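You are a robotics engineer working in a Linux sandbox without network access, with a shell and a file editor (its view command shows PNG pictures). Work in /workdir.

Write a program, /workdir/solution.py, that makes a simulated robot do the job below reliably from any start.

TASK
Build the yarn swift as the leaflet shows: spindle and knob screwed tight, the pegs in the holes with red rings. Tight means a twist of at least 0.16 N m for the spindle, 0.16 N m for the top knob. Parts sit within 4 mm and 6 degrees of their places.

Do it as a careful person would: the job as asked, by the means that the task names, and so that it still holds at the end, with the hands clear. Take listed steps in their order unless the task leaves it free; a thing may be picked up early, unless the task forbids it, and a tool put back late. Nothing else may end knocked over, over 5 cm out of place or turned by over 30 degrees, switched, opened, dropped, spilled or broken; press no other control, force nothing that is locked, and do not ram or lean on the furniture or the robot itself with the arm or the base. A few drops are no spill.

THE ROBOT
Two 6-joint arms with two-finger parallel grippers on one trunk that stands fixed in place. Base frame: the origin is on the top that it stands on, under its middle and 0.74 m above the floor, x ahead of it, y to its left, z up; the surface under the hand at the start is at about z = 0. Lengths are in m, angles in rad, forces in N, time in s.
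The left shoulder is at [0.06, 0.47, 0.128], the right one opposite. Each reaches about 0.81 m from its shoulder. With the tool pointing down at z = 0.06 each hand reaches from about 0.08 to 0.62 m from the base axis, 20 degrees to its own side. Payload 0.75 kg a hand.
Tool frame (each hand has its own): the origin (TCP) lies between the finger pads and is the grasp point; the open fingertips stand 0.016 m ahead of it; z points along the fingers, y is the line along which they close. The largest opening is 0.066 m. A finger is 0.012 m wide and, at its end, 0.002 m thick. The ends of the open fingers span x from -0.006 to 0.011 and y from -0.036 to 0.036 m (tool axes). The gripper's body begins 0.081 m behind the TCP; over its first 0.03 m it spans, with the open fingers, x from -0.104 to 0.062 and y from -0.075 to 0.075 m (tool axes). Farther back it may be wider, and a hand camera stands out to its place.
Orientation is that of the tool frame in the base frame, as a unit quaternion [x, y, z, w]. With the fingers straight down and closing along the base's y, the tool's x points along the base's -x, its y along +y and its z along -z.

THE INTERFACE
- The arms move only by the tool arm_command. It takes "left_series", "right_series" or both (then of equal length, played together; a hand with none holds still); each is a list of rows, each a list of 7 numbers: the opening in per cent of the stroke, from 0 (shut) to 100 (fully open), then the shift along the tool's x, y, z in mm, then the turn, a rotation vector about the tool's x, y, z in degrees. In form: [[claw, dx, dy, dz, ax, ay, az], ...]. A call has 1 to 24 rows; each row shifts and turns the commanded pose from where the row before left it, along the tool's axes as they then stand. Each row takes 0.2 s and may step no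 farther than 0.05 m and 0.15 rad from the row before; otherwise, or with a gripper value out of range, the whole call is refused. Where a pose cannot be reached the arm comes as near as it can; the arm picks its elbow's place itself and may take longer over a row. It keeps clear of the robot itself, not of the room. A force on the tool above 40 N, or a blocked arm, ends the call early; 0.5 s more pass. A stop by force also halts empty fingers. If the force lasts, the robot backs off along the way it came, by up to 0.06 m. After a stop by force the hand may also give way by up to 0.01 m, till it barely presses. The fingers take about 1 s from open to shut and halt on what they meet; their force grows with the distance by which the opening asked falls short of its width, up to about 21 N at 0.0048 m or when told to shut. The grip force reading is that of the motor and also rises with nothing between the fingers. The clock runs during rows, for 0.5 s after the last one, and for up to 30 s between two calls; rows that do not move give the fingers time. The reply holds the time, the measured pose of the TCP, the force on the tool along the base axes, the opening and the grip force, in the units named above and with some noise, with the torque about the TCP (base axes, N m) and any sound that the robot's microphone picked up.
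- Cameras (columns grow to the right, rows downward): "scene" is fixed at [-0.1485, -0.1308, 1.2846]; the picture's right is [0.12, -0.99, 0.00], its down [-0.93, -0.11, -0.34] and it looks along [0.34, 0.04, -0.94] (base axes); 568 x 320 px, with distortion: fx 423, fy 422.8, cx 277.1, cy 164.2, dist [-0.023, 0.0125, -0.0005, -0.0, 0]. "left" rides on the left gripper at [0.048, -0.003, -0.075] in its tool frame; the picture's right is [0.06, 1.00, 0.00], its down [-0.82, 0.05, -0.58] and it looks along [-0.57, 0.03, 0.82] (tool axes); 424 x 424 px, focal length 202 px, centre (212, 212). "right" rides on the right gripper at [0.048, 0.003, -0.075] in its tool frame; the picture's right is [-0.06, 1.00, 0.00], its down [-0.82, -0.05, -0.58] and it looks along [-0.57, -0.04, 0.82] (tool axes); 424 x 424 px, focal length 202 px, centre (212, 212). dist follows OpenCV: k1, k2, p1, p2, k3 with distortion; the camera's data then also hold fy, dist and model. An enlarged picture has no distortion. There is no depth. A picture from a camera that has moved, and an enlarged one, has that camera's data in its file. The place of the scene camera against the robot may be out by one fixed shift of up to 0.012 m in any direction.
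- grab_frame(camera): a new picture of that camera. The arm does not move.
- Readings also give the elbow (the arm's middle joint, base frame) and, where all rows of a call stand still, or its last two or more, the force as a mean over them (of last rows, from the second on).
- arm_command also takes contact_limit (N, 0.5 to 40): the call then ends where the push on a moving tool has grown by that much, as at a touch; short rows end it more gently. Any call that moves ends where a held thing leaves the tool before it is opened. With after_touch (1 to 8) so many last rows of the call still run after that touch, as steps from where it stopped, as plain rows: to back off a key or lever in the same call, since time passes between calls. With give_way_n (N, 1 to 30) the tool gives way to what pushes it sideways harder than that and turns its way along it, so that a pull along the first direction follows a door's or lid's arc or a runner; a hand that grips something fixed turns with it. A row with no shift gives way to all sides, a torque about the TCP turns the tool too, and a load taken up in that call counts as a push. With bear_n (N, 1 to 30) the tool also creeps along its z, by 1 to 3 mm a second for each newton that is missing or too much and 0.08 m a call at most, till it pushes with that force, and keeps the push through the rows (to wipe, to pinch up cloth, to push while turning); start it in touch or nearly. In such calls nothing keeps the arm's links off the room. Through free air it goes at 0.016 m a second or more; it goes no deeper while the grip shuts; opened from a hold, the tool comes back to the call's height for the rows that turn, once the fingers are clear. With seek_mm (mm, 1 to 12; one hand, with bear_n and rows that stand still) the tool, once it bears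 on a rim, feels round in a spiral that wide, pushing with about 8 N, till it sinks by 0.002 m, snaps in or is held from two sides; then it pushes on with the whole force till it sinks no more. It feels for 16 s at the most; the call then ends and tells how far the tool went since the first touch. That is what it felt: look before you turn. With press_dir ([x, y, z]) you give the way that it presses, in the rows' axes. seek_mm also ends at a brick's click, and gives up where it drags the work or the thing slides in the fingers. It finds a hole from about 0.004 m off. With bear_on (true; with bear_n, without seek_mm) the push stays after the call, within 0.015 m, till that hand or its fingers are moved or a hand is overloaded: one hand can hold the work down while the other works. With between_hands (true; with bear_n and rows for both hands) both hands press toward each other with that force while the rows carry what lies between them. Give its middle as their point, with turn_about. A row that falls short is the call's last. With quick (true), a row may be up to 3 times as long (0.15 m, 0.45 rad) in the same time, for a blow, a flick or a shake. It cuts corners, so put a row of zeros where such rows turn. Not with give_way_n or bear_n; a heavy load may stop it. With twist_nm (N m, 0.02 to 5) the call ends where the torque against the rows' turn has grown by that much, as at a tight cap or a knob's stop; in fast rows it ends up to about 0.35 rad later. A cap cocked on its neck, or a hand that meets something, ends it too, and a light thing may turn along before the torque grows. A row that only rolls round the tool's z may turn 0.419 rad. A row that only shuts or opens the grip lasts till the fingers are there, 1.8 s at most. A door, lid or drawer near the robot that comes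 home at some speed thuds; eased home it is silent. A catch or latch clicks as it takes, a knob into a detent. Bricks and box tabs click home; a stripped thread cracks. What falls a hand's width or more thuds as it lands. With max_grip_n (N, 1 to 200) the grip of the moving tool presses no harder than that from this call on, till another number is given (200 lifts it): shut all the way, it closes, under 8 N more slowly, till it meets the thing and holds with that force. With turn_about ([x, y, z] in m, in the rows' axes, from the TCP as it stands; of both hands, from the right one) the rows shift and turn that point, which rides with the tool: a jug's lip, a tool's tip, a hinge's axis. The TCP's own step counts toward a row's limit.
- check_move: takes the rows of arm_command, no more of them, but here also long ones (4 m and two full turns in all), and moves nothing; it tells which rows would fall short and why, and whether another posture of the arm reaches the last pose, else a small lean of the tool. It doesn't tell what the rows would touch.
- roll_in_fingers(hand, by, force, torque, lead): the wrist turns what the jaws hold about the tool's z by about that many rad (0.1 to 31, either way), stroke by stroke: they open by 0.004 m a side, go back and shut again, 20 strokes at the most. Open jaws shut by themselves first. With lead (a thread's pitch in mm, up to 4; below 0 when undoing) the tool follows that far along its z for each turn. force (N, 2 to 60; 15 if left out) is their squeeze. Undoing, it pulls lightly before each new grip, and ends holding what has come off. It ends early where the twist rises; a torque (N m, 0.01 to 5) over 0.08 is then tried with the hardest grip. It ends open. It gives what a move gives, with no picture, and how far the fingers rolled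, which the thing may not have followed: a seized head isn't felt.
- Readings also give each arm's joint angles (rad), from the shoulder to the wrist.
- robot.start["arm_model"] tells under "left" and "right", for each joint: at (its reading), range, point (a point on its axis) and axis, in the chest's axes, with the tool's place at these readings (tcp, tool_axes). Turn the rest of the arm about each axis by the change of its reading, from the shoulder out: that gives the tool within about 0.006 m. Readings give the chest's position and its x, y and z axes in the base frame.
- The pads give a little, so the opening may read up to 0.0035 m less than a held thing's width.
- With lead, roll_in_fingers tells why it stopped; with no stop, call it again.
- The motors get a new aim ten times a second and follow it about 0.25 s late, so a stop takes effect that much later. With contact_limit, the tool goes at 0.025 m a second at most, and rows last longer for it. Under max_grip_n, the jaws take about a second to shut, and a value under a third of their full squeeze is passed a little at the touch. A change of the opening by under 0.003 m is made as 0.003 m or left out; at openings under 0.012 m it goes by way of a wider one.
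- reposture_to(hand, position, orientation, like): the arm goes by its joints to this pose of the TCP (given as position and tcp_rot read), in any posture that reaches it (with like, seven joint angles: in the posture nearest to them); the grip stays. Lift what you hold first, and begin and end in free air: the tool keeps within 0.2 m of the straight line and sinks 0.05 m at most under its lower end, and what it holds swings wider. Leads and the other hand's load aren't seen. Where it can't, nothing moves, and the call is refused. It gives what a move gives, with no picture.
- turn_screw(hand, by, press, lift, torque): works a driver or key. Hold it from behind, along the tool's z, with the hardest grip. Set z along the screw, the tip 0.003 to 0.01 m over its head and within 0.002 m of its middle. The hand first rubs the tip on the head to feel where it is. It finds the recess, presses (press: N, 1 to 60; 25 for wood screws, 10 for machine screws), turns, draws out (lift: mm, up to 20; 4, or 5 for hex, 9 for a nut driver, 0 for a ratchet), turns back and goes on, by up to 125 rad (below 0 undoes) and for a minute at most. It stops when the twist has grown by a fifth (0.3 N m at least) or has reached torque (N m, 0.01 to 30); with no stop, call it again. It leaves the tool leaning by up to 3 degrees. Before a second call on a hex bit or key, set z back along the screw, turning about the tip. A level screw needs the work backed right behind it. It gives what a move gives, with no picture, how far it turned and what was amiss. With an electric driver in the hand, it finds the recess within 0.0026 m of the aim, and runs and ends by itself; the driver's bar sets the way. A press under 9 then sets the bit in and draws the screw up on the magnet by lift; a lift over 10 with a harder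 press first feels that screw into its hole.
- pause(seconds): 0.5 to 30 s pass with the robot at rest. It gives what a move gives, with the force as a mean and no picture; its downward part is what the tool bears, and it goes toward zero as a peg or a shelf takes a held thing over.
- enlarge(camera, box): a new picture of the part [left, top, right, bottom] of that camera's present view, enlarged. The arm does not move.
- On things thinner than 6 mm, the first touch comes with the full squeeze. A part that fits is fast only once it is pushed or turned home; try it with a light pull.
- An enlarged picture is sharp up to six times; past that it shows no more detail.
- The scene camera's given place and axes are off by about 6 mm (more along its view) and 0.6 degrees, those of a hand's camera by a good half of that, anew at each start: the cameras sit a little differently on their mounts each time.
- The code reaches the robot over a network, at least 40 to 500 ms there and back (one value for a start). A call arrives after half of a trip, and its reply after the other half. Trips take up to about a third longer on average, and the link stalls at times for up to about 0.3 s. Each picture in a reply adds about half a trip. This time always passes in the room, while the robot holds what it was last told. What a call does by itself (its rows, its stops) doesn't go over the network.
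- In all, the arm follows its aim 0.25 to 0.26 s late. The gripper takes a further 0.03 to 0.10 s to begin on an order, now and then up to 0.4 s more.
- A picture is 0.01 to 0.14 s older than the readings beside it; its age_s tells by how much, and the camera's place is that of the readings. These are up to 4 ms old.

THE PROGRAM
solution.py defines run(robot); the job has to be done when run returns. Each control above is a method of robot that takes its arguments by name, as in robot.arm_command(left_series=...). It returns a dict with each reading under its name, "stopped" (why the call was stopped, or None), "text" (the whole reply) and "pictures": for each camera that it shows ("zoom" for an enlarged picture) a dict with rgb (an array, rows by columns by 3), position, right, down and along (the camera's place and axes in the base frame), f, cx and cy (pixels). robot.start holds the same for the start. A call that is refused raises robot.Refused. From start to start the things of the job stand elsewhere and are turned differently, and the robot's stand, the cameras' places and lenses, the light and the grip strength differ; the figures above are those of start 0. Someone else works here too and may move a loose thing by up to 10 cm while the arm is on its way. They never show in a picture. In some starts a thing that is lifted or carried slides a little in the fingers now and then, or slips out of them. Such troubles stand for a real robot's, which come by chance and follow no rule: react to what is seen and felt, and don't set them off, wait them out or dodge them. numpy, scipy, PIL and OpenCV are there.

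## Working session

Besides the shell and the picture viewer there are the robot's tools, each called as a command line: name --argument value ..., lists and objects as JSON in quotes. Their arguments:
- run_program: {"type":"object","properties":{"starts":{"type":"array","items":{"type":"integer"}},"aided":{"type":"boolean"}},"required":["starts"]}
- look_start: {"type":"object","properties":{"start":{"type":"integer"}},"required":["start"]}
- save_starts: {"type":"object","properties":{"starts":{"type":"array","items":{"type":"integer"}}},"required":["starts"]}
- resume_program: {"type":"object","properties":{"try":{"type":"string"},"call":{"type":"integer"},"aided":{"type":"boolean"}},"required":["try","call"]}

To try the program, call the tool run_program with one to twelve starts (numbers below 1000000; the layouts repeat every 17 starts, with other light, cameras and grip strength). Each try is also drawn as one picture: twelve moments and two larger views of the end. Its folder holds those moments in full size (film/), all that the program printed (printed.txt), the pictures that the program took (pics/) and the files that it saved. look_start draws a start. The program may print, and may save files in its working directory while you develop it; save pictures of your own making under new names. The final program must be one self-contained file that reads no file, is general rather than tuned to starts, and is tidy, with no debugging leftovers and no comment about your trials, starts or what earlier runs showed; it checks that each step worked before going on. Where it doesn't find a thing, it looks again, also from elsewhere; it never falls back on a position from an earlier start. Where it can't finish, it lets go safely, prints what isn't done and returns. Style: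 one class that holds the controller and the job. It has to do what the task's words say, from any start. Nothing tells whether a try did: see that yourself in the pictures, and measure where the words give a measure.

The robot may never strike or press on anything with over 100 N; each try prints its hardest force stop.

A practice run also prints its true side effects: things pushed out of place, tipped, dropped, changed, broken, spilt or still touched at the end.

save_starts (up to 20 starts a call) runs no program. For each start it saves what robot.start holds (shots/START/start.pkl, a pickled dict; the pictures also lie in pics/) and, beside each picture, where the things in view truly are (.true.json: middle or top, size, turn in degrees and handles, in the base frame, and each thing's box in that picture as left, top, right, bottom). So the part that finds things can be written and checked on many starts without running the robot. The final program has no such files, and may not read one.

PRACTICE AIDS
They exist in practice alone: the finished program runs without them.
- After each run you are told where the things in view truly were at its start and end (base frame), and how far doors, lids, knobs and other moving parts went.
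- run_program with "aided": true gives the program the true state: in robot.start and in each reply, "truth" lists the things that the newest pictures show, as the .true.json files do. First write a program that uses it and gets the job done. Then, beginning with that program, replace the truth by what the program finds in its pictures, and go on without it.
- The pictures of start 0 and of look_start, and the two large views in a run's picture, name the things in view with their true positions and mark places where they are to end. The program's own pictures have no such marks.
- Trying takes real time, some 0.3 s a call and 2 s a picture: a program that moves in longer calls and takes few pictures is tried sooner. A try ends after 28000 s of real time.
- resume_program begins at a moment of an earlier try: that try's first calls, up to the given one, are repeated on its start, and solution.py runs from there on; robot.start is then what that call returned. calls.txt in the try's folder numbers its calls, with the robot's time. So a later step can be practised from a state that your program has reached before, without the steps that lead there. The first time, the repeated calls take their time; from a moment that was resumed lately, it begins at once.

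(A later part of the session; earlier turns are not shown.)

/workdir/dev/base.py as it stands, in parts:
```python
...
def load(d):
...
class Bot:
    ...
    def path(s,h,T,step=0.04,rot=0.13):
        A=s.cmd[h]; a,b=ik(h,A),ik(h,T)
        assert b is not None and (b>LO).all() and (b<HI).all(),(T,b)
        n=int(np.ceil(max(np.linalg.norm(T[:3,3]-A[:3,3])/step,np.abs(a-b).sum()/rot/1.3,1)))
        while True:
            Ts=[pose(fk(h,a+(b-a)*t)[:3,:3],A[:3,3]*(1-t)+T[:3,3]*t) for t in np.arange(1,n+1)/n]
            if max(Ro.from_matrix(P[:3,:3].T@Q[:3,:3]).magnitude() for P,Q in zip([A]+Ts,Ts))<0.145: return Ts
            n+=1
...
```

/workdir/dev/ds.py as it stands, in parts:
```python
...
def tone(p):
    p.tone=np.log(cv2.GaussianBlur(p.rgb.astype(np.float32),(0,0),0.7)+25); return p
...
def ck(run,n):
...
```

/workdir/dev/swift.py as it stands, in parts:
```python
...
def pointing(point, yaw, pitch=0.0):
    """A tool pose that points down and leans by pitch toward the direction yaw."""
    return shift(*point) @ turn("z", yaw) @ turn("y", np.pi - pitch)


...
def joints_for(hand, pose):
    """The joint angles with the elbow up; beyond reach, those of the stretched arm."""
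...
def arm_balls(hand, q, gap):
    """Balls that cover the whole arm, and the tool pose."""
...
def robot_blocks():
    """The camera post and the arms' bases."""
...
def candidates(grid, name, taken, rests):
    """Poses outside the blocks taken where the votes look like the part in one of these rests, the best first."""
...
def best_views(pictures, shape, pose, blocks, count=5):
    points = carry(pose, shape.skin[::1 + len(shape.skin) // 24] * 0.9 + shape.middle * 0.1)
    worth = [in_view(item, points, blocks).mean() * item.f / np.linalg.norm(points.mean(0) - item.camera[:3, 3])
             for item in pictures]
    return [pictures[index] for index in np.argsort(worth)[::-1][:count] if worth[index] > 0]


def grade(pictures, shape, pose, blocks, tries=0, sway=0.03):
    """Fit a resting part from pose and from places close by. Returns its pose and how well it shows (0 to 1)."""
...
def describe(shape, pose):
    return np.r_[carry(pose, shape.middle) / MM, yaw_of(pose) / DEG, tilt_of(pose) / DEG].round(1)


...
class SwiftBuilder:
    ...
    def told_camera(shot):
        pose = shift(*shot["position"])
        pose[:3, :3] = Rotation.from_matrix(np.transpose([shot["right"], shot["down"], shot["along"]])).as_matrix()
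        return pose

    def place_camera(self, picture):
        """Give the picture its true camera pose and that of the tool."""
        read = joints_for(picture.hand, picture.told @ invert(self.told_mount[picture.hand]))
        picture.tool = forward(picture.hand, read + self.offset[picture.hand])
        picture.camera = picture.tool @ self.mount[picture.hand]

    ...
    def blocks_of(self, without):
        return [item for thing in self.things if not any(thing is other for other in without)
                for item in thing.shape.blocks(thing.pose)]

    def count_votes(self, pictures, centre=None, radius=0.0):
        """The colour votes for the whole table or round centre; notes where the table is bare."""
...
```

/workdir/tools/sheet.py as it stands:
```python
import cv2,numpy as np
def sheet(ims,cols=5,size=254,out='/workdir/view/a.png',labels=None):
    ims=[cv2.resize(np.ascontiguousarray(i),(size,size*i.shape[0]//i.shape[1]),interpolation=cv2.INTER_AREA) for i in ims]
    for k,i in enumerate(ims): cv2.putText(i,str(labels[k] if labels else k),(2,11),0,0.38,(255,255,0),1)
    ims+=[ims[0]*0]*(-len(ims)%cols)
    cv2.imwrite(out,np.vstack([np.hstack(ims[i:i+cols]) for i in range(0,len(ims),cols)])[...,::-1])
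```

```bash
cd /workdir; head -230 src/h_*.py
```

```text
    # ---- the swift

    def move_swift(self, pose):
        for thing in self.swift:
            thing.pose = pose @ thing.place

    def built(self, thing):
        return any(thing is other for other in self.swift)

    def build_in(self, thing, place):
        thing.place = place
        self.swift.append(thing)
        self.move_swift(self.foot.pose)

    def fit_swift(self, pictures, places):
        """Fit the whole swift from the first of these places that suits; its arms may have turned. Returns how well."""
        shape, yaw, best = joined(self.swift), yaw_of(self.foot.pose), (None, 0.0)
        turning = [thing for thing in self.swift if thing.name in ARMS]
        spread = (4 * MM, 4 * MM, 2 * MM, 0.002, 0.002, 0.05 * bool(turning))
        for place, turns in itertools.product(places, [[0], range(-90, 90, 3)][:1 + bool(turning)]):
            pose = max((shift(*place[:2], 0) @ turn("z", yaw + angle * DEG) for angle in turns), key=lambda pose: sum(
                colour_share(pictures, thing.shape, pose @ thing.place, ()) for thing in turning))
            best = max(best, best_fit(pictures, shape, [pose], spread, (5, 10), frame=pose), key=lambda item: item[1])
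            if best[1] > CLEAR:
                break
        self.note("swift", round(best[1], 2), best[0] is not None and step_of(invert(self.foot.pose) @ best[0])[[0, 1, 2, 5]] / (MM, MM, MM, DEG))
        if best[1] > 0.42:
            self.move_swift(best[0])
        return best[1] > 0.42

    def swift_places(self, grid):
        """Where the votes suggest the swift's foot or the middle of its pale arm."""
        taken = self.blocks_of(self.swift) + robot_blocks() + self.furniture
        poses = candidates(grid, "foot", taken, RESTS["foot"])[:3]
        if self.built(self.parts["pale arm"]):
            poses += candidates(grid, "pale arm", taken, [SEATS["pale arm"].place])[:3]
        return [pose[:3, 3] for pose in poses]

    def locate_swift(self):
        """Measure where the swift stands and how it is turned, and see that the newest part is still on."""
        for attempt in range(4):
            pictures, centre = self.close_ups(self.foot), self.foot.pose[:3, 3]
            if self.fit_swift(pictures, [centre]):
                last = self.swift[-1]
                if last is not self.foot and not last.tight and grade(pictures, last.shape, last.pose, self.blocks_of([last]))[1] < DIM:
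                    self.check(last)
                return
            if attempt > 0:
                pictures += self.views_of(centre + 0.04 * UP, 0.3, [None], 4, self.swift) if attempt == 1 else self.survey()
            self.fit_swift(best_views(pictures, self.foot.shape, self.foot.pose, (), 6),
                           self.swift_places(self.count_votes(pictures, centre, 0.35)))
        raise Trouble("the swift can't be made out")

    def check(self, thing):
        """Look closely at a part of the swift, and strike it off if it isn't in its place."""
        pictures = self.close_ups(thing)
        pose, score = grade(pictures, thing.shape, thing.pose, self.blocks_of([thing]), 2)
        miss = carry(pose, thing.shape.middle) - carry(thing.pose, thing.shape.middle)
        self.note("check", thing.name, round(score, 2), miss / MM, round(tilt_of(pose) / DEG, 1))
        if score < DIM or np.linalg.norm(miss) > 8 * MM or miss[2] > 3.5 * MM:
            self.swift = [other for other in self.swift if other is not thing]
            raise Trouble(f"the {thing.name} is not in its place")

    def drag(self, group, suits):
        """Drag the group of things, with the fingertips on the first, to a place that suits. Returns whether there is one."""
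        plan = self.best_drag(group, suits)
        if not plan:
            return False
        hand, tool, way = plan
        self.note("drag", group[0].name, hand, way / MM)
        if self.held[hand]:
            self.relay(self.held[hand], self.picks(self.held[hand]))
            return True
        self.park(OTHER[hand])
        self.set_gap(hand, 0)
        self.travel(hand, joints_for(hand, shift(*STANDOFF * UP) @ tool))
        self.land(hand, shift(0, 0, 30 * MM) @ tool, FINGERTIP, UP, 2 * MM)
        self.slide(hand, -27 * MM * UP, contact_limit=8)
        while self.push(hand) < 7:
            if (self.tool(hand) - tool)[2, 3] < -10 * MM or self.slide(hand, -2 * MM * UP):
                raise Trouble(f"the {hand} fingers missed the {group[0].name}")
        start, moved = self.tool(hand), np.zeros(3)
        for _ in range(3):
            if np.linalg.norm(way - moved) > 5 * MM and np.linalg.norm(self.state[f"{hand}_force"][:2]) < 22:
                self.slide(hand, way - moved, 4 * MM, contact_limit=25)
                moved = (self.tool(hand) - start)[:3, 3] * (1, 1, 0)
                self.note("  dragged", moved / MM, self.state[f"{hand}_force"])
        for thing in group:
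            thing.pose = shift(*moved) @ thing.pose
        self.relax(hand)
        self.slide(hand, STANDOFF * UP)
        return True

    def free_screws(self):
        """Drag the swift, if need be, to where its screws can be turned."""
        for _ in range(4):
            if not self.can_screw(4 * MM) and self.drag(self.swift, lambda: self.can_screw(12 * MM)):
                self.locate_swift()

    def clear_picks(self, thing):
        """The ways to take the thing, once it is dragged into the open or a loose part in the way is set aside."""
        for _ in range(4):
            if not self.holder(thing):
                self.measure(thing)
            picks = self.picks(thing)
            if picks:
                return picks
            if thing.rack or not self.drag([thing], lambda: self.grasps(thing, thing.pose)):
                skin = carry(thing.pose, thing.shape.skin)
                loose = [(distances(other.shape.blocks(other.pose), skin).min(), other) for other in self.parts.values()
                         if self.known(other) and other is not thing and not self.built(other)]
                gap, other = min(loose, key=lambda item: item[0], default=(1, None))
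                if gap > 0.04:
                    break
                self.set_aside(other, [column(shift(*point[:2], 0), 0.04, (0, 0.03)) for point in skin[::4]])
        raise Trouble(f"there is no room to take the {thing.name}")

    def set_aside(self, thing, keep_off):
        self.measure(thing)
        self.relay(thing, self.picks(thing), None, keep_off)

    def fetch(self, thing, place):
        """Get the thing into a hand that can bring it to its place on the foot. Returns that hand's grasp."""
        for _ in range(6):
            picks, puts = self.clear_picks(thing), self.puts(thing, self.foot.pose @ place)
            if not puts:
                self.drag(self.swift, lambda: self.puts(thing, self.foot.pose @ place))
                raise Trouble(f"the place of the {thing.name} was out of reach")
            way = self.best_way(thing, picks, puts)
            if not way:
                self.relay(thing, picks, puts)
            elif self.holder(thing) == way.put.hand:
                return way.put
            else:
                self.note("way", thing.name, way.pick.hand, way.put.hand, round(way.cost, 1))
                self.carry_along(thing, way)
        raise Trouble(f"the {thing.name} could not be fetched")

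    def relay(self, thing, picks, puts=None, keep_off=()):
        """Lay the thing on a free spot, if possible one from where one of the puts can follow."""
        options = []
        for spot in itertools.islice(self.free_spots(thing, keep_off), 40 if picks else 0):
            there = self.grasps(thing, spot)
            way = self.best_way(thing, picks, there)
            if way:
                onward = self.best_way(thing, there, puts) if puts else way
                options.append((way.cost + (onward.cost if onward else 50), spot, way))
                if sum(cost < 50 for cost, _, _ in options) > 3:
                    break
        if not options:
            raise Trouble(f"there is no free spot for the {thing.name}")
        _, spot, way = min(options, key=lambda option: option[0])
        self.note("relay", thing.name, spot[:3, 3], way.pick.hand, way.put.hand)
        self.carry_along(thing, way)
        self.put_down(way.put.hand, spot @ way.put.spin)

    def sight(self, hand, host, place):
        """Hover beside the held thing's place on the host things and measure both. Returns that place's pose."""
        thing = self.held[hand]
        seat = SEATS[thing.name]
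        over = shift(0, 0, seat.depth + HOVER) @ host[0].pose @ place @ invert(thing.in_tool)
        asides = [(-12, 0), (-6, 0), (0, 0)] if thing.shape.round else [(0, side * y) for y in (34, 26, 16, 0) for side in (1, -1)]
        goals = [self.within_range(hand, shift(*(over[:3, :2] @ aside) * (MM, MM, 0)) @ over) for aside in asides]
        room = self.room_test(hand)
        self.travel(hand, next((q for q in goals if q is not None and room(q) > 4 * MM), goals[-1]))
        entry = carry(host[0].pose @ place, seat.nose + seat.depth * UP)
        pictures = [self.photograph(hand, (entry + carry(thing.pose, seat.nose)) / 2, 0.035),
                    self.photograph(hand, entry - 0.03 * UP, 0.1)]
        self.inspect(hand)
        shape, blocks = joined(host), self.blocks_of(host)
        guesses = [host[0].pose @ turn("y", tilt) for tilt in ROCKING[:1 if host[0] is self.foot else None]]
        pose, quality = best_fit(pictures, shape, guesses, (4 * MM, 4 * MM, 2 * MM, 0.005, 0.005, 0.03), (2, 4, 7), blocks, shift(*entry))
        self.note("sight", round(quality, 2), (carry(pose @ place, seat.nose + seat.depth * UP) - entry) / MM,
                  step_of(pose @ invert(host[0].pose))[3:] / DEG)
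        if quality < DIM:
            raise Trouble("the swift is no longer where it was")
        if host[0] is self.foot:
            self.move_swift(pose)
        return pose @ place

    def aim_at(self, hand, pose, within=0.7 * MM):
        """Bring the held thing to rest at pose."""
        thing = self.held[hand]
        self.land(hand, pose @ invert(thing.in_tool), carry(thing.in_tool, SEATS[thing.name].nose), UP, within)

    def wiggle(self, hand, pose, radius, petals):
        """Move the held thing round pose: in a circle, or in petals that pass through its middle."""
        centre = pose @ invert(self.held[hand].in_tool)
        angles = np.linspace(0, 2 * np.pi, 24) if petals else np.arange(14) * np.pi / 6
        spots = radius * np.cos(petals / 2 * angles) * np.exp(1j * (angles + self.random.uniform(0, 2 * np.pi)))
        self.trace(hand, [shift(spot.real, spot.imag, 0) @ centre for spot in spots])

    def work_down(self, hand, pose, goal, wiggles):
        """Lower the held thing to less than goal above pose, feeling round where it catches. Returns its height."""
        thing = self.held[hand]
        high = self.lower(hand, pose[2, 3])
        self.note("lower", high / MM, goal / MM, (thing.pose - pose)[:2, 3] / MM, self.state[f"{hand}_force"])
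        for radius, petals in wiggles:
            if high > goal:
                level = (forward(hand, self.aim[hand]) @ thing.in_tool - pose)[2, 3] + (self.push(hand) - 5) * 0.4 * MM
                self.wiggle(hand, shift(0, 0, level) @ pose, radius, petals)
                high = self.lower(hand, pose[2, 3])
                self.note("wiggle", radius / MM, high / MM, (thing.pose - pose)[:2, 3] / MM, self.state[f"{hand}_force"])
        return high

    def slip_on(self, hand, pose):
        """Slide the held thing down the spindle to pose."""
        thing = self.held[hand]
        self.aim_at(hand, shift(0, 0, SEATS[thing.name].depth + 2.5 * MM) @ pose)
        if self.work_down(hand, pose, 2.5 * MM, WIGGLES) > 2.5 * MM:
            raise Trouble(f"the {thing.name} does not go into its place")

    def start_screw(self, hand, pose):
        """Give the held screw its first turn in the thread at pose. Returns how high it then stands."""
        thing, roll = self.held[hand], self.joints(hand)[5]
        aside = (pose @ invert(thing.in_tool))[:3, 1] * (9 * MM, 9 * MM, 0)
        self.aim_at(hand, shift(*aside + (SEATS[thing.name].depth + 5 * MM) * UP) @ pose, 2 * MM)
        rim = self.lower(hand, pose[2, 3])
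        self.note("rim", rim / MM, (thing.pose - pose)[:2, 3] / MM)
        self.slide(hand, 15 * MM * UP)
        self.aim_at(hand, shift(0, 0, rim + 2.5 * MM) @ pose)
        high = self.work_down(hand, pose, rim - 1.3 * MM, WIGGLES[:2])
        if high > rim - 1.3 * MM:
            raise Trouble(f"the {thing.name} does not find its thread")
        self.stroke(hand)
        self.note("first stroke", (high - thing.pose[2, 3] + pose[2, 3]) / MM)
        if thing.pose[2, 3] - pose[2, 3] > high - 0.4 * MM:
            self.twist(hand, roll - self.joints(hand)[5], RUNNING_PRESS)
            raise Trouble(f"the thread of the {thing.name} does not catch")
```

```bash
cd /workdir; tail -n +231 src/h_*.py
```

```text
        return thing.pose[2, 3] - pose[2, 3]

    def watch_peg(self, hand, arm, place, pose):
        """Measure the held peg and its place on the arm, which dips under the least push. Returns that place."""
        peg, hole = self.held[hand], carry(pose, 16 * MM * UP)
        picture = self.photograph(hand, hole, 0.055)
        guesses = [shift(0, 0, -dip * MM) @ pose @ invert(place) for dip in (0, 4, 8, 12)]
        seen, quality = best_fit([picture], arm.shape, guesses, (MM, MM, 4 * MM, 0.02, 0.02, 0.01), (2,), self.blocks_of([arm]), shift(*hole))
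        peg.pose, score = fit([picture], peg.shape, picture.tool @ peg.in_tool, (0.3 * MM, 0.3 * MM, MM, 0.02, 0.02, 1e-4), 2 * MM,
                              frame=picture.tool)
        peg.in_tool = invert(picture.tool) @ peg.pose
        self.note("peg", round(quality, 2), round(score, 2), (seen @ place - pose)[:3, 3] / MM, (peg.pose - seen @ place)[:3, 3] / MM)
        if min(quality, score) < DIM:
            raise Trouble("the peg and its hole can't be made out")
        return (seen @ place)[:3, 3]

    def set_peg(self, hand, arm, place):
        peg = self.held[hand]
        for _ in range(5):
            pose = self.sight(hand, [arm], place)
            self.aim_at(hand, shift(0, 0, 19 * MM) @ pose)
            for height, most in ((9 * MM, 12.5 * MM), (-2.5 * MM, 3 * MM)):
                self.slide(hand, ((pose - peg.pose)[2, 3] + height) * UP, 3 * MM)
                hole = self.watch_peg(hand, arm, place, pose)
                for radius in (1.2 * MM, 2 * MM):
                    if peg.pose[2, 3] - hole[2] > most:
                        self.wiggle(hand, shift(*hole[:2] - pose[:2, 3], height) @ pose, radius, 4)
                        hole = self.watch_peg(hand, arm, place, pose)
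                if peg.pose[2, 3] - hole[2] > most:
                    break
            else:
                return
            self.slide(hand, ((pose - peg.pose)[2, 3] + 35 * MM) * UP)
        raise Trouble("the peg does not go into its hole")

    def sits_at(self, thing, place):
        """Whether the thing turns out to be at its place on the foot already."""
        def miss():
            return carry(thing.pose, thing.shape.middle) - carry(self.foot.pose @ place, thing.shape.middle)

        if self.holder(thing) or not self.known(thing) or np.linalg.norm(miss()) > 0.03:
            return False
        self.measure(thing)
        return np.linalg.norm(miss()[:2]) < 3 * MM and abs(miss()[2]) < 3 * MM + 4 * MM * (thing.name in SCREWS) \
            and tilt_of(thing.pose) < 6 * DEG and (thing.shape.round or abs((self.foot.pose @ place)[:3, 0] @ thing.pose[:3, 1]) < 0.1)

    def mount_part(self, thing, place, arm=None):
        """Fetch the thing and put it at place on the foot, a peg into the arm."""
        if self.sits_at(thing, place):
            return self.build_in(thing, shift(0, 0, (thing.pose - self.foot.pose @ place)[2, 3] * (thing.name in SCREWS)) @ place)
        put = self.fetch(thing, place)
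        hand = put.hand
        self.park(OTHER[hand])
        if arm:
            self.set_peg(hand, arm, invert(arm.place) @ place @ put.spin)
        elif thing.name in SCREWS:
            place = shift(0, 0, self.start_screw(hand, self.sight(hand, self.swift, place @ put.spin))) @ place
        else:
            self.slip_on(hand, self.sight(hand, self.swift, place @ put.spin))
        self.back_off(hand, put.gap)
        self.build_in(thing, place)

    # ---- screwing

    def twist(self, hand, angle, press, **options):
        """Turn the held thing clockwise about its own axis, pressing it straight down with about this force."""
        thing = self.held[hand]
        give = (self.state[f"{hand}_force"] - press * UP) * GIVE
        start = shift(*give) @ forward(hand, self.aim[hand] + self.lead[hand])
        centre = shift(*carry(start, carry(thing.in_tool, thing.shape.middle) * (1, 0, 1)))
        angles = np.linspace(0, angle, 2 + int(abs(angle) / 0.13))[1:]
        path = [joints_for(hand, centre @ shift(0, 0, -PITCH * part / (2 * np.pi)) @ turn("z", -part) @ invert(centre) @ start)
                for part in angles]
        self.aim[hand], self.lead[hand] = path[-1], np.zeros(6)
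        return self.follow(hand, path, **options)

    def stroke(self, hand):
        """Turn the held thing as far as the wrist goes. Returns whether it is tight."""
        drags = self.drags[hand]
        while (left := STROKE / 2 - self.joints(hand)[5]) > 0.1:
            stop = self.twist(hand, min(left, 1.8), RUNNING_PRESS, twist_nm=0.11)
            self.note("stroke", stop and stop[:60], round(self.joints(hand)[5], 2), self.torque(hand), self.tool(hand)[:3, 3] / MM,
                      self.state[f"{hand}_force"], self.gap(hand) / MM)
            if not stop and self.torque(hand) < np.median(drags) + 0.09:
                drags.append(self.torque(hand))
            elif self.tighten(hand, np.median(drags)):
                return True
        return False

    def tighten(self, hand, drag):
        """Turn by small steps, pressing so that the foot stays put. Returns whether the torque beyond drag got tight."""
        torques = [0.0]
        for index in range(24):
            self.twist(hand, 2 * DEG * (index > 0), min(14 + index, 24))
            torques.append(self.torque(hand) - drag)
            self.note("  inch", round(torques[-1], 2), self.state[f"{hand}_force"], self.tool(hand)[:3, 3] / MM, self.joints(hand)[5] / DEG)
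            if min(torques[-2:]) > TIGHT:
                return True
            if self.joints(hand)[5] > 2.88 or index > 4 and max(torques[-4:]) < 0.06:
                break
        return False

    def screw_home(self, thing):
        """Turn the thing that stands in its thread till it is tight."""
        self.free_screws()
        grip = GRIPS[thing.name][0]
        options = [self.best_grasp(hand, thing, thing.pose, grip, 0.01, True) for hand in SIDES]
        if not any(options):
            raise Trouble(f"the {thing.name} is out of reach")
        best = min(filter(None, options), key=lambda option: option.cost)
        hand, home = best.hand, SEATS[thing.name].place
        self.park(OTHER[hand])
        self.grasp(thing, best, best.spin)
        for _ in range(14):
            before = self.tool(hand)
            thing.tight = self.stroke(hand)
            thing.place = shift(0, 0, (self.tool(hand) - before)[2, 3]) @ thing.place
            self.note("height", (thing.place - home)[2, 3] / MM)
            if thing.tight:
                break
            self.regrip(hand, grip)
        self.back_off(hand, grip.width + OPENING)
        if not thing.tight:
            raise Trouble(f"the {thing.name} does not get tight")
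        thing.place = home
        self.move_swift(self.foot.pose)

    def regrip(self, hand, grip):
        """Open the fingers, roll the wrist back and take the thing in its thread anew."""
        thing = self.held[hand]
        x, y, _ = carry(self.tool(hand), thing.in_tool[:3, 3] * (1, 0, 1))
        self.move_swift(shift(x, y, self.foot.pose[2, 3]) @ turn("z", yaw_of(self.foot.pose)))
        self.relax(hand)
        self.held[hand] = None
        self.set_gap(hand, FULL_GAP)
        back = -STROKE / 2 - self.joints(hand)[5]
        self.aim[hand][5] += back
        self.play(hand, [self.command[hand] @ turn("z", angle) for angle in np.linspace(0, back, 16)[1:]])
        picture = self.photograph(hand, carry(thing.pose, thing.shape.middle), 0.04)
        pose, quality = best_fit([picture], thing.shape, [thing.pose], (5 * MM, 5 * MM, 0.5 * MM, 0.003, 0.003, 1e-4), (3, 8))
        self.note("regrip", round(quality, 2), (pose - thing.pose)[:3, 3] / MM)
        if quality < FAIR:
            raise Trouble(f"the {thing.name} has left its place")
        pose = shift(*pose[:3, 3]) @ turn("z", yaw_of(self.tool(hand)) - yaw_of(grip.tool))
        self.trace(hand, [shift(0, 0, height * MM) @ pose @ grip.tool for height in (3, 6, 6, 4, 2, 1, 0)])
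        if np.linalg.norm((self.tool(hand) - pose @ grip.tool)[:2, 3]) > 1.8 * MM:
            self.land(hand, shift(0, 0, 2 * MM) @ pose @ grip.tool)
        self.advance(hand, pose @ grip.tool)
        self.close_on(hand, thing, pose, grip)

    # ---- the steps

    def prepare(self):
        """Calibrate the arms and find what is on the table."""
        pictures = self.survey()
        self.furniture = leaflets(self.calibrate(pictures)) or self.furniture[1:]
        for hand in SIDES:
            self.table[hand] = table_tone([picture for picture in pictures if picture.hand == hand])
        for picture in pictures:
            picture.table = self.table[picture.hand]
        self.take_stock(pictures)
        if not self.known(self.foot):
            self.search(self.foot)
        spots = TABLE[0] + np.moveaxis(np.indices(self.bare.shape), 0, -1) * CELL
        self.bare += np.linalg.norm(spots - self.foot.pose[:2, 3], axis=2) < 0.085  # nothing else lies under the foot
        self.swift = [self.foot]

    def add_part(self, thing):
        self.free_screws()
        if thing.name == "pale arm":
            for arm in (self.parts["dark arm"], thing):
                if not self.holder(arm):
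                    self.measure(arm)
            self.move_swift(shift(*self.foot.pose[:3, 3]) @ turn("z", self.cross_yaw()))
        self.mount_part(thing, SEATS[thing.name].place)

    def marked_hole(self, arm, side):
        """The place on the foot of a peg in the red-ringed hole at one end of the arm."""
        point = carry(arm.pose, [side * 0.15, 0, 18 * MM])
        holes = [at for at in PEG_HOLES if at * side > 0]
        for count in (1, 3):
            for picture in self.views_of(point, 0.18, [0.06], count, self.swift):
                pose, quality = best_fit([picture], arm.shape, [arm.pose @ turn("y", tilt) for tilt in ROCKING],
                                         (3 * MM, 3 * MM, MM, 0.005, 0.005, 0.02), (3, 6), frame=shift(*point))
                tones = [sample(picture.tone, project(picture, carry(pose, ring_points([at, 0, 18 * MM], 7 * MM, 24)[0]))[0])
                         for at in holes]
                redness = np.array([np.median(tone[:, 0] - tone[:, 1]) for tone in tones])
                self.note("rings", arm.name, side, round(quality, 2), redness)
                if redness.max() > np.median(redness) + 0.2:
                    return arm.place @ shift(holes[redness.argmax()], 0, 0) @ SEATS["peg"].place
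        raise Trouble(f"no red ring is seen at an end of the {arm.name}")

    def add_peg(self, arm, side):
        for name, end in itertools.product(ARMS, (-1, 1)):
            if (name, end) not in self.holes:
                self.holes[name, end] = self.marked_hole(self.parts[name], end)
        place = self.holes[arm.name, side]
        loose = [peg for peg in self.pegs if not self.built(peg)]
        peg = min(loose, key=lambda peg: (not self.holder(peg), peg.place is not place, not peg.rack,
                                          self.effort(peg, self.foot.pose @ place)))
        self.mount_part(peg, place, arm)

    def look_over(self):
        """See that the pegs stand in their places, and take the hands away."""
        for peg in self.pegs:
            self.check(peg)
        for hand in SIDES:
            self.park(hand)
        self.finished = True

    def steps_left(self):
        """What is still to do, in the leaflet's order: (words, method, arguments)."""
        steps = [] if self.swift else [("finding the parts", self.prepare, ())]
        for name in ("spindle", "washer", "pale arm", "dark arm", "knob"):
            thing = self.parts[name]
            if not self.built(thing):
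                steps.append((f"putting on the {name}", self.add_part, (thing,)))
            if name in SCREWS and not thing.tight:
                steps.append((f"tightening the {name}", self.screw_home, (thing,)))
        for name, side in itertools.product(ARMS, (-1, 1)):
            end = (SEATS[name].place @ shift(side, 0, 0))[:2, 3]
            if not any(self.built(peg) and peg.place[:2, 3] @ end > 0.1 for peg in self.pegs):
                steps.append((f"setting a peg in the {name}", self.add_peg, (self.parts[name], side)))
        return steps + [("the last look", self.look_over, ())] * (not self.finished)
```

```bash
cd /workdir; ls runs/034_start94 | head -30; ls runs/034_start94/pics | head -40; cat dev/ds.py; cat /tmp/v.py; cat tools/log.sh; head -30 runs/034_start94/out.txt | cut -c1-200
```

```text
calls.txt
ck0.pkl
ck1048.pkl
ck150.pkl
ck238.pkl
ck281.pkl
ck333.pkl
ck373.pkl
ck416.pkl
ck501.pkl
ck549.pkl
ck586.pkl
ck62.pkl
ck636.pkl
ck684.pkl
ck738.pkl
ck794.pkl
ck836.pkl
ck891.pkl
ck943.pkl
ck999.pkl
film
film.png
out.txt
p
pics
printed.txt
replies.txt
solution.py
swift_used.py
000_left.json
000_left.png
000_right.json
000_right.png
000_scene.json
000_scene.png
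006_right.json
006_right.png
009_right.json
009_right.png
011_right.json
011_right.png
014_right.json
014_right.png
016_right.json
016_right.png
019_right.json
019_right.png
022_right.json
022_right.png
024_right.json
024_right.png
027_right.json
027_right.png
029_right.json
029_right.png
032_right.json
032_right.png
034_right.json
034_right.png
037_right.json
037_right.png
039_right.json
039_right.png
042_right.json
042_right.png
046_left.json
046_left.png
049_left.json
049_left.png
import sys; sys.path[:0]=['/workdir/dev','/workdir/tools']
import pickle,glob
from truth import *
from sheet import sheet
np.set_printoptions(precision=2,suppress=True,linewidth=200)
def dataset(start):
    d=pickle.load(open(sorted(glob.glob(f'/workdir/runs/*_start{start}/data.pkl'))[-1],'rb'))
    for p in d['P']+[p for c in d['close'] for p in c[2]]: p.rgb=cv2.imdecode(p.rgb,1)
    return d
STARTS=[18,19,21,22,24,26,27,28,30,31,32,33]
def tone(p):
    p.tone=np.log(cv2.GaussianBlur(p.rgb.astype(np.float32),(0,0),0.7)+25); return p
def draw(p,items,scale=1):
    im=cv2.resize(p.rgb,None,fx=scale,fy=scale,interpolation=cv2.INTER_CUBIC)
    for shape,pose in items:
        pts,_=outline(p,shape,pose)
        for u in project(p,carry(pose,pts))[0]: cv2.circle(im,tuple((((u+.5)*scale-.5)*16).astype(int)),12,(0,0,255),-1,cv2.LINE_AA,4)
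    return im
class R0: start=pickle.load(open('/workdir/shots/0/start.pkl','rb'))
def builder(st,fresh=False):
    b=SwiftBuilder(R0); f=f'/tmp/b{st}.pkl'
    if os.path.exists(f) and not fresh: restore(b,pickle.load(open(f,'rb'))); return b
    d=dataset(st); P=[tone(p) for p in d['P']]; b.offset=d['offset']; b.mount=d['mount']
    for h in SIDES:
        b.table[h]=table_tone([p for p in P if p.hand==h])
    for p in P: p.table=b.table[p.hand]
    b.furniture=leaflets(d['X']); b.take_stock(P); pickle.dump(snapshot(b),open(f,'wb')); return b
def fmt(g): return f'{g.hand[0]}{[i for v in GRIPS.values() for i,x in enumerate(v) if x is g.grip][0]}:{g.cost:.1f}'
def topview(b,extra=()):
    k=500; im=np.full((340,600,3),255,np.uint8); uv=lambda p:np.c_[(0.5-p[:,1])*k,(0.66-p[:,0])*k]
    bare=cv2.resize((b.bare>0.8).astype(np.uint8),None,fx=2,fy=2,interpolation=0)[::-1,::-1][:340,:600]; im[:bare.shape[0],:bare.shape[1]][bare>0]=(200,235,200)
    col={'pale':(220,150,40),'brown':(100,50,0),'red':(255,0,0),'white':(0,0,255)}
    for t in sorted(b.things,key=lambda t:t.name=='peg'):
        cv2.polylines(im,[(cv2.convexHull(uv(carry(t.pose,t.shape.skin)).astype(np.float32))*8).astype(int)],True,(0,0,0) if t.name=='peg' else col[t.shape.colour],1,cv2.LINE_AA,3)
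    return im
def pic(run,n):
    d=glob.glob(f'/workdir/runs/{run}*')[0] if '/' not in str(run) else run
    p=Record(**pickle.load(open(f'{d}/p/{n}.pkl','rb'))); p.rgb=cv2.imdecode(p.rgb,1); return tone(p)
def show(run,ns,over=True,cols=4,size=300,scale=2):
    ims=[]
    for n in ns:
        p=pic(run,n); ims.append(draw(p,[(SHAPES[k],T) for k,T in p.things] if over else [],scale))
    sheet(ims,cols,size,labels=ns)
def ck(run,n):
    d=glob.glob(f'/workdir/runs/{run}*')[0]; c=pickle.load(open(f'{d}/ck{n}.pkl','rb')); b=SwiftBuilder(R0); restore(b,c['s'])
    if 'state' in c: b.state=c['state']; return b
    b.state=dict(b.state)
    for h in SIDES:
        T=forward(h,b.aim[h]-b.offset[h]); b.state[h+'_position']=T[:3,3]; b.state[h+'_tcp_rot']=Rotation.from_matrix(T[:3,:3]).as_quat()
        b.state[h+'_finger_gap']=b.held[h].grip.width if b.held[h] else b.claw[h]/100*FULL_GAP
    return b
from dev.ds import *
a=sys.argv; show(a[1],[int(x) for x in a[2].split(',')],over=int(a[3]) if len(a)>3 else 1,cols=int(a[4]) if len(a)>4 else 3,size=int(a[5]) if len(a)>5 else 400)
#!/bin/bash
# log.sh RUN FROMCALL TOCALL [extra exclude regex]
awk -v a=$2 -v b=$3 '$1+0>=a && $1+0<=b' /workdir/runs/*$1/out.txt | grep -Ev "${4:-  land|  inch|  circle|stop right|stop left}" | sed -E 's/([0-9]\.[0-9]{2})[0-9]+/\1/g; s/ +/ /g; s/\[ /[/g; s/stopped in row ([0-9]+) \((right|left) hand\): the torque grew by the am[a-z]*/TQ\1/' | cut -c1-170
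0 0 ===== finding the parts real 0 cpu 0
62 110 calibration 29 3936 3198 [[ -1.    0.9   7.7  26.2 -49.  -34.3  -0.7   0.5   4.8  -1.8   3.    1.3]
 [ 20.7   4.9   3.1 -36.    6.3  54.5  -2.   -0.8   2.   -5.9  -3.9  -1. ]]
62 110 detect foot 0.73 [ 173.3 -121.4   16.6   -3.     1.3]
62 110 detect rack 0.71 [207.5 159.7  11.4  94.4   1.5]
62 110 detect peg 0.73 [211.3 110.   60.2  94.9   0.6]
62 110 detect peg 0.66 [203.5 209.4  60.3  89.7   0.5]
62 110 detect rack 0.25 [ 322.3 -141.     6.9   86.8    3.1]
62 110 detect pale arm 0.64 [ 311.8 -166.4   20.    89.9    1. ]
62 110 detect dark arm 0.63 [ 375.6 -166.8   18.3   90.     0.9]
62 110 detect spindle 0.58 [253.6 220.1  13.4 171.   90.4]
62 110 detect knob 0.61 [ 299.8 -413.5    8.7   -8.5    2.8]
62 110 detect washer 0.64 [109.8 229.5   3.2  -0.    1.2]
62 110 detect peg 0.49 [341.7 492.2   7.1 176.6  85. ]
62 110 detect peg 0.54 [ 290.8  451.5   14.1 -158.8   89.5]
62 110 ===== putting on the spindle real 241 cpu 29
67 152 swift 0.68 [ 0.02  0.04  0.16 -0.  ]
72 166 detect spindle 0.46 [ 253.2  220.1   13.4 -108.4   89.9]
72 166 relay spindle [0.31 0.17 0.01] left left
75 181 last look spindle 0.54 [-0.07 -0.28  0.22 -0.75  0.85 -0.01]
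76 184   land [ 1.32 -1.24  0.04]
77 186   land [-0.52  0.27  0.79]
78 189 reached [-0.63  0.47  0.14]
79 190 gap spindle 8.9
81 192 in hand spindle 0.68 [ 0.69  0.13 -0.16  0.09 -0.03 -0.19]
95 218 detect spindle 0.0 False
95 218 search spindle
103 235 detect spindle 0.58 [286.6 134.7  13.7  12.7  90.4]
107 244 detect spindle 0.47 [286.2 135.   13.1  98.5  89.6]
107 244 way spindle left right 3.4
```

```bash
cd /workdir; cat runs/034_start94/pics/006_right.json; cat >> dev/ds.py <<'EOF'
def raw_pics(run,b,lo,hi):
    """pictures from pics/ with file numbers lo..hi"""
    import json; from PIL import Image
    d=glob.glob(f'/workdir/runs/{run}*')[0]; out=[]
    for f in sorted(glob.glob(d+'/pics/*.json'),key=lambda f:int(os.path.basename(f).split('_')[0])):
        n,cam=os.path.basename(f)[:-5].split('_')[:2]
        if not lo<=int(n)<=hi or cam not in SIDES: continue
        s=json.load(open(f)); p=Record(n=int(n),hand=cam,rgb=np.array(Image.open(f[:-5]+'.png').convert('RGB')),f=s['f'],told=b.told_camera(s),centre=np.array([s['cx'],s['cy']])-0.5,table=b.table[cam])
        tone(p); b.place_camera(p); o=OTHER[cam]
        p.robot=np.vstack([arm_balls(cam,joints_for(cam,p.tool),FULL_GAP)[0],arm_balls(o,joints_for(o,pointing([0.27,0.54*SIDES[o],0.28],0)),FULL_GAP)[0]]); out.append(p)
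    return out
EOF
cat > /tmp/a3.py <<'EOF'
from dev.ds import *
b=ck('034_start94',62); P=raw_pics('034_start94',b,1,90); print([p.n for p in P])
sheet([p.rgb for p in P[:6]],3,424,labels=[p.n for p in P[:6]])
EOF
tools/py /tmp/a3.py
```

```text
{"position": [0.2467, -0.4585, 0.3263], "right": [0.9916, 0.1283, -0.0164], "down": [0.1191, -0.8559, 0.5033], "along": [0.0505, -0.501, -0.864], "f": 202.2, "cx": 212.0, "cy": 212.0, "age_s": 0.046}[6, 9, 11, 14, 16, 19, 22, 24, 27, 29, 32, 34, 37, 39, 42, 46, 49, 51, 54, 56, 59, 61, 64, 66, 69, 71, 74, 76, 79]
```

View /workdir/view/a.png

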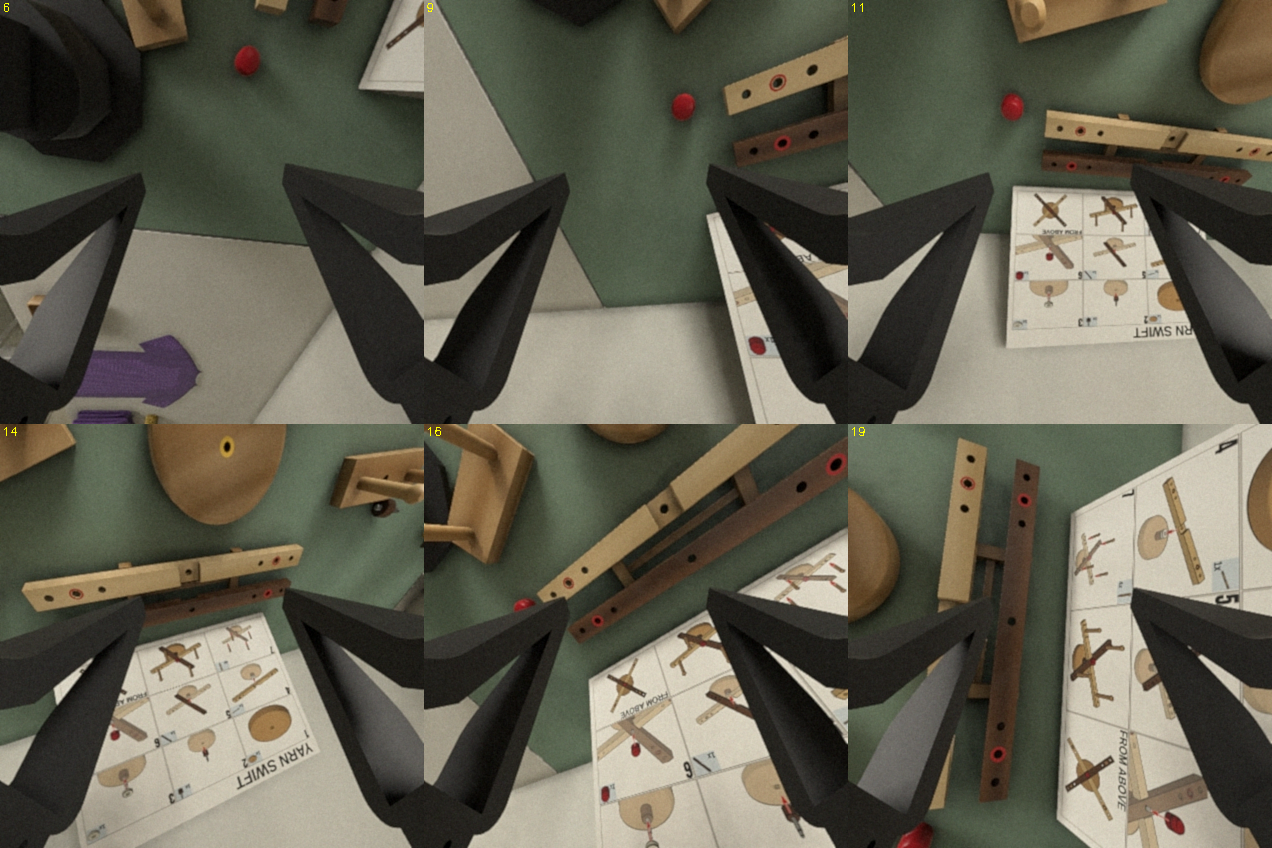

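```bash
cd /workdir; cat > /tmp/a3.py <<'EOF'
from dev.ds import *
b=ck('034_start94',62); P=raw_pics('034_start94',b,1,90)
b.note=print
b.things=[b.foot,b.racks[0],b.pegs[0],b.pegs[1]]
grid=b.count_votes(P)
t=b.racks[1]; hiding=b.blocks_of([t])+robot_blocks()
G=candidates(grid,'rack',hiding+b.furniture,RESTS['rack'])
for g in G:
    v=best_views(P,t.shape,g,hiding); pose,s=grade(v,t.shape,g,hiding); pose2,s2=grade(v,t.shape,g,hiding,4,0.1)
    print(describe(t.shape,g),[p.n for p in v],describe(t.shape,pose),round(s,2),describe(t.shape,pose2),round(s2,2))
own=grid.votes[...,3]; tab=grid.votes[...,1]; solid=grid.votes[...,2:].sum(-1)
share=own/(own+tab+0.3*(solid-own)+0.3)
ims=[cv2.resize((np.dstack([share[::-1,::-1,k]]*3)*255).astype(np.uint8),None,fx=2,fy=2,interpolation=0) for k in (1,3)]
from PIL import Image
Image.fromarray(np.vstack(ims)).save('view/a.png')
EOF
tools/py /tmp/a3.py
```

```text
[312.  -40.   12.  104.3   0. ] [64, 24, 29, 66, 19] [313.  -40.3  14.4 103.5   0.7] 0.13 [313.  -40.3  14.4 103.5   0.8] 0.13
[ 320.  -140.    12.    84.4    0. ] [59, 24, 29, 16, 64] [ 320.5 -139.4   10.4   85.5    1. ] 0.19 [ 322.6 -148.    10.    86.7    5.9] 0.27
[ 320.  -192.    12.    94.3    0. ] [16, 59, 24, 39, 29] [ 319.5 -191.1   13.3   93.4    1.7] 0.21 [ 321.  -188.9   12.2   93.8    6.2] 0.24
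[ 312.  -300.    12.    79.4    0. ] [16, 39, 14, 11, 32] [ 313.  -300.6    8.7   80.4    2.3] 0.12 [ 313.9 -309.2    7.4   80.9    6.3] 0.14
[312.  -24.   12.   84.4   0. ] [64, 24, 29, 66, 37] [313.9 -23.5  10.7  84.9   1.2] 0.07 [316.4 -21.8  12.   83.4   2. ] 0.08
[ 316.  -100.    12.    94.3    0. ] [24, 64, 29, 34, 39] [ 315.3 -100.4   13.7   92.4    0.7] 0.15 [316.7 -97.4  18.2  90.    6.9] 0.23
```

View /workdir/view/a.png

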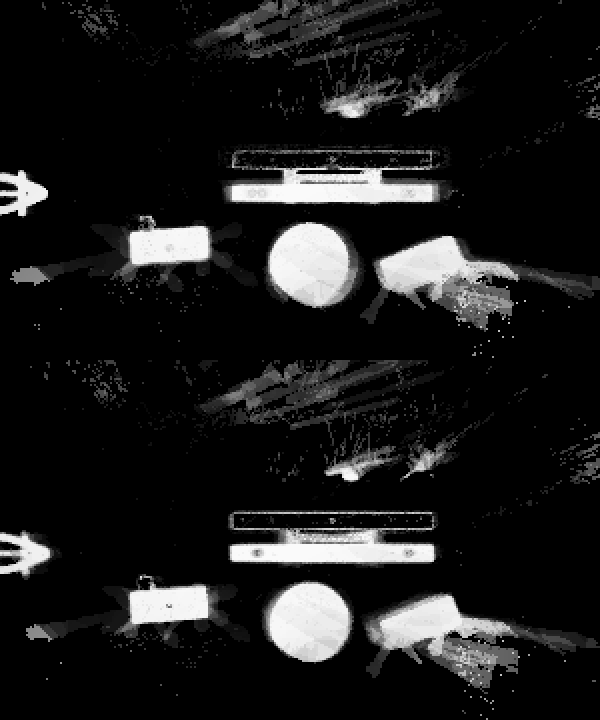

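```bash
cd /workdir; cat > /tmp/a4.py <<'EOF'
import json,glob,collections
for s in range(17):
    T={}
    for f in glob.glob(f'shots/{s}/pics/*.true.json'):
        d=json.load(open(f)); d=d if isinstance(d,list) else d.get('things',d)
        for t in d: T[t['name']]=t
    if s==0: print([ (k,list(v.keys())) for k,v in list(T.items())[:2]])
    def P(t): return t.get('middle') or t.get('top')
    own=[t for k,t in T.items() if any(w in k for w in('swift','spindle','washer','arm','knob','peg','foot'))]
    oth=[(k,[round(x,2) for x in P(t)],[round(x,2) for x in t['size']]) for k,t in T.items() if t not in own]
    print(s,'own y max',max(round(P(t)[1],2) for t in own),'min',min(round(P(t)[1],2) for t in own),oth)
EOF
python3 /tmp/a4.py | cut -c1-700
```

```text
[('swift foot', ['name', 'centre', 'size', 'yaw', 'tilt', 'foot_top_z', 'box']), ('thick washer', ['name', 'centre', 'size', 'yaw', 'tilt', 'foot_top_z', 'box'])]Traceback (most recent call last):
  File "/tmp/a4.py", line 10, in <module>
    oth=[(k,[round(x,2) for x in P(t)],[round(x,2) for x in t['size']]) for k,t in T.items() if t not in own]
                                 ~^^^
TypeError: 'NoneType' object is not iterable
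```

```bash
cd /workdir; sed -i "s/t.get('middle') or t.get('top')/t['centre']/" /tmp/a4.py; python3 /tmp/a4.py | cut -c1-600 | sed 's/, /,/g'
```

```text
[('swift foot',['name','centre','size','yaw','tilt','foot_top_z','box']),('thick washer',['name','centre','size','yaw','tilt','foot_top_z','box'])]
0 own y max 0.21 min -0.39 [('leaflet',[0.64,-0.14,0.13],[0.42,0.19,0.27])]
1 own y max 0.18 min -0.43 [('leaflet',[0.63,-0.16,0.13],[0.42,0.19,0.27])]
2 own y max 0.18 min -0.49 [('leaflet',[0.65,-0.15,0.13],[0.42,0.19,0.27])]
3 own y max 0.28 min -0.32 [('leaflet',[0.55,-0.07,0.13],[0.42,0.19,0.27])]
4 own y max 0.14 min -0.41 [('leaflet',[0.54,-0.16,0.13],[0.42,0.19,0.27])]
5 own y max 0.2 min -0.53 [('leaflet',[0.65,-0.15,0.13],[0.42,0.19,0.27]),('lid frame',[0.41,0.46,0.01],[0.21,0.08,0.01]),('frame rest',[0.41,0.46,0.01],[0.11,0.09,0.01])]
6 own y max 0.17 min -0.42 [('leaflet',[0.59,-0.22,0.13],[0.42,0.19,0.27]),('eye white',[0.25,0.48,0.01],[0.05,0.06,0.01]),('lid frame',[0.36,0.51,0.01],[0.21,0.08,0.01])]
7 own y max 0.11 min -0.39 [('leaflet',[0.59,-0.1,0.13],[0.42,0.19,0.27])]
8 own y max 0.23 min -0.38 [('leaflet',[0.64,-0.14,0.13],[0.42,0.19,0.27]),('eye white',[0.3,0.43,0.01],[0.05,0.06,0.01])]
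9 own y max 0.23 min -0.42 [('leaflet',[0.54,-0.21,0.13],[0.42,0.19,0.27])]
10 own y max 0.23 min -0.34 [('leaflet',[0.54,-0.05,0.13],[0.42,0.19,0.27])]
11 own y max 0.22 min -0.26 [('leaflet',[0.65,-0.06,0.13],[0.42,0.19,0.27])]
12 own y max 0.3 min -0.34 [('leaflet',[0.55,-0.05,0.13],[0.42,0.19,0.27])]
13 own y max 0.09 min -0.57 [('lid frame',[0.41,0.35,0.01],[0.21,0.08,0.01]),('iris',[0.3,0.43,0.01],[0.06,0.06,0.01]),('thumb nut',[0.5,0.4,0.01],[0.03,0.03,0.01]),('frame rest',[0.41,0.35,0.01],[0.11,0.09,0.01]),('oval plate',[0.35,0.63,0.03],[0.23,0.18,0.03])]
14 own y max 0.22 min -0.38 [('leaflet',[0.6,-0.1,0.13],[0.42,0.19,0.27]),('lid frame',[0.36,0.51,0.01],[0.21,0.08,0.01])]
15 own y max 0.18 min -0.59 [('lid frame',[0.41,0.35,0.01],[0.21,0.08,0.01]),('iris',[0.3,0.43,0.01],[0.06,0.06,0.01]),('thumb nut',[0.5,0.4,0.01],[0.03,0.03,0.01]),('frame rest',[0.41,0.35,0.01],[0.11,0.09,0.01])]
16 own y max 0.29 min -0.43 [('leaflet',[0.59,-0.11,0.13],[0.42,0.19,0.27])]
```

```bash
cd /workdir; grep -n "=====\|TROUBLE\|DROP\|EXC" runs/034_start79/out.txt | tail -22 | cut -c1-150; N=$(grep "DROP knob" runs/034_start79/out.txt | cut -d' ' -f1); tools/log.sh 034_start79 $N $((N+130)) | head -40
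```

```text
182:410 890 ===== putting on the dark arm real 1386 cpu 188
193:434 934 DROP dark arm [502.  -94.4 102.3 -90.    2.6]
194:436 936 TROUBLE the dark arm slipped out of the right hand
195:436 936 ===== putting on the dark arm real 1447 cpu 199
210:474 1005 ===== putting on the knob real 1541 cpu 211
221:497 1048 DROP knob [ 131.2 -298.7   81.7   26.5   13.2]
222:499 1050 TROUBLE the knob slipped out of the right hand
223:499 1050 ===== putting on the knob real 1599 cpu 216
235:597 1220 TROUBLE the knob is nowhere to be seen
236:597 1220 ===== putting on the knob real 1815 cpu 243
241:670 1348 TROUBLE the knob is nowhere to be seen
242:670 1348 ===== putting on the knob real 1960 cpu 256
247:743 1478 TROUBLE the knob is nowhere to be seen
248:743 1478 ===== putting on the knob real 2128 cpu 270
253:816 1606 TROUBLE the knob is nowhere to be seen
254:816 1606 ===== putting on the knob real 2286 cpu 283
259:889 1735 TROUBLE the knob is nowhere to be seen
260:889 1735 ===== putting on the knob real 2442 cpu 297
264:902 1769 TROUBLE the knob is nowhere to be seen
265:902 1769 ===== putting on the knob real 2484 cpu 302
269:914 1790 TROUBLE the knob is nowhere to be seen
270:914 1790 ===== putting on the knob real 2511 cpu 307
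497 1048 DROP knob [131.2 -298.7 81.7 26.5 13.2]
499 1050 TROUBLE the knob slipped out of the right hand
499 1050 ===== putting on the knob real 1599 cpu 216
506 1059 swift 0.69 [0.29 -0.22 -0.13 -0.02]
510 1069 detect knob 0.3 [139. -288.6 10.9 24.8 16.3]
510 1069 search knob
518 1084 detect knob 0.37 [139.8 -287.6 11.5 3.4 10.3]
522 1096 detect knob 0.37 [139.2 -287.3 11.6 4.7 14.7]
522 1096 search knob
528 1106 detect knob 0.44 [141.6 -288.1 12.1 0.3 8. ]
532 1116 detect knob 0.31 [140.3 -286. 9.7 0.2 1.5]
532 1116 search knob
538 1127 detect knob 0.1 [140.8 -287.2 37.9 -3.5 0.9]
597 1220 detect knob 0.1 [148. -282.6 35.7 0. 1.9]
597 1220 TROUBLE the knob is nowhere to be seen
597 1220 ===== putting on the knob real 1815 cpu 243
604 1240 swift 0.67 [-0.1 -0.02 -0.08 0.02]
604 1240 search knob
610 1253 detect knob 0.07 [142.8 -287.7 36.6 -0. 0.5]
```

```bash
cd /workdir; ls runs/034_start79/p | sort -n | awk -F. '$1>=506 && $1<=540' | tr '\n' ' '; tools/py /tmp/v.py 034_start79 508,510,520,522,530,532 1 3 400
```

```text
506.pkl 508.pkl 510.pkl 512.pkl 514.pkl 516.pkl 518.pkl 520.pkl 522.pkl 524.pkl 526.pkl 528.pkl 530.pkl 532.pkl 534.pkl 536.pkl 538.pkl 540.pkl 
```

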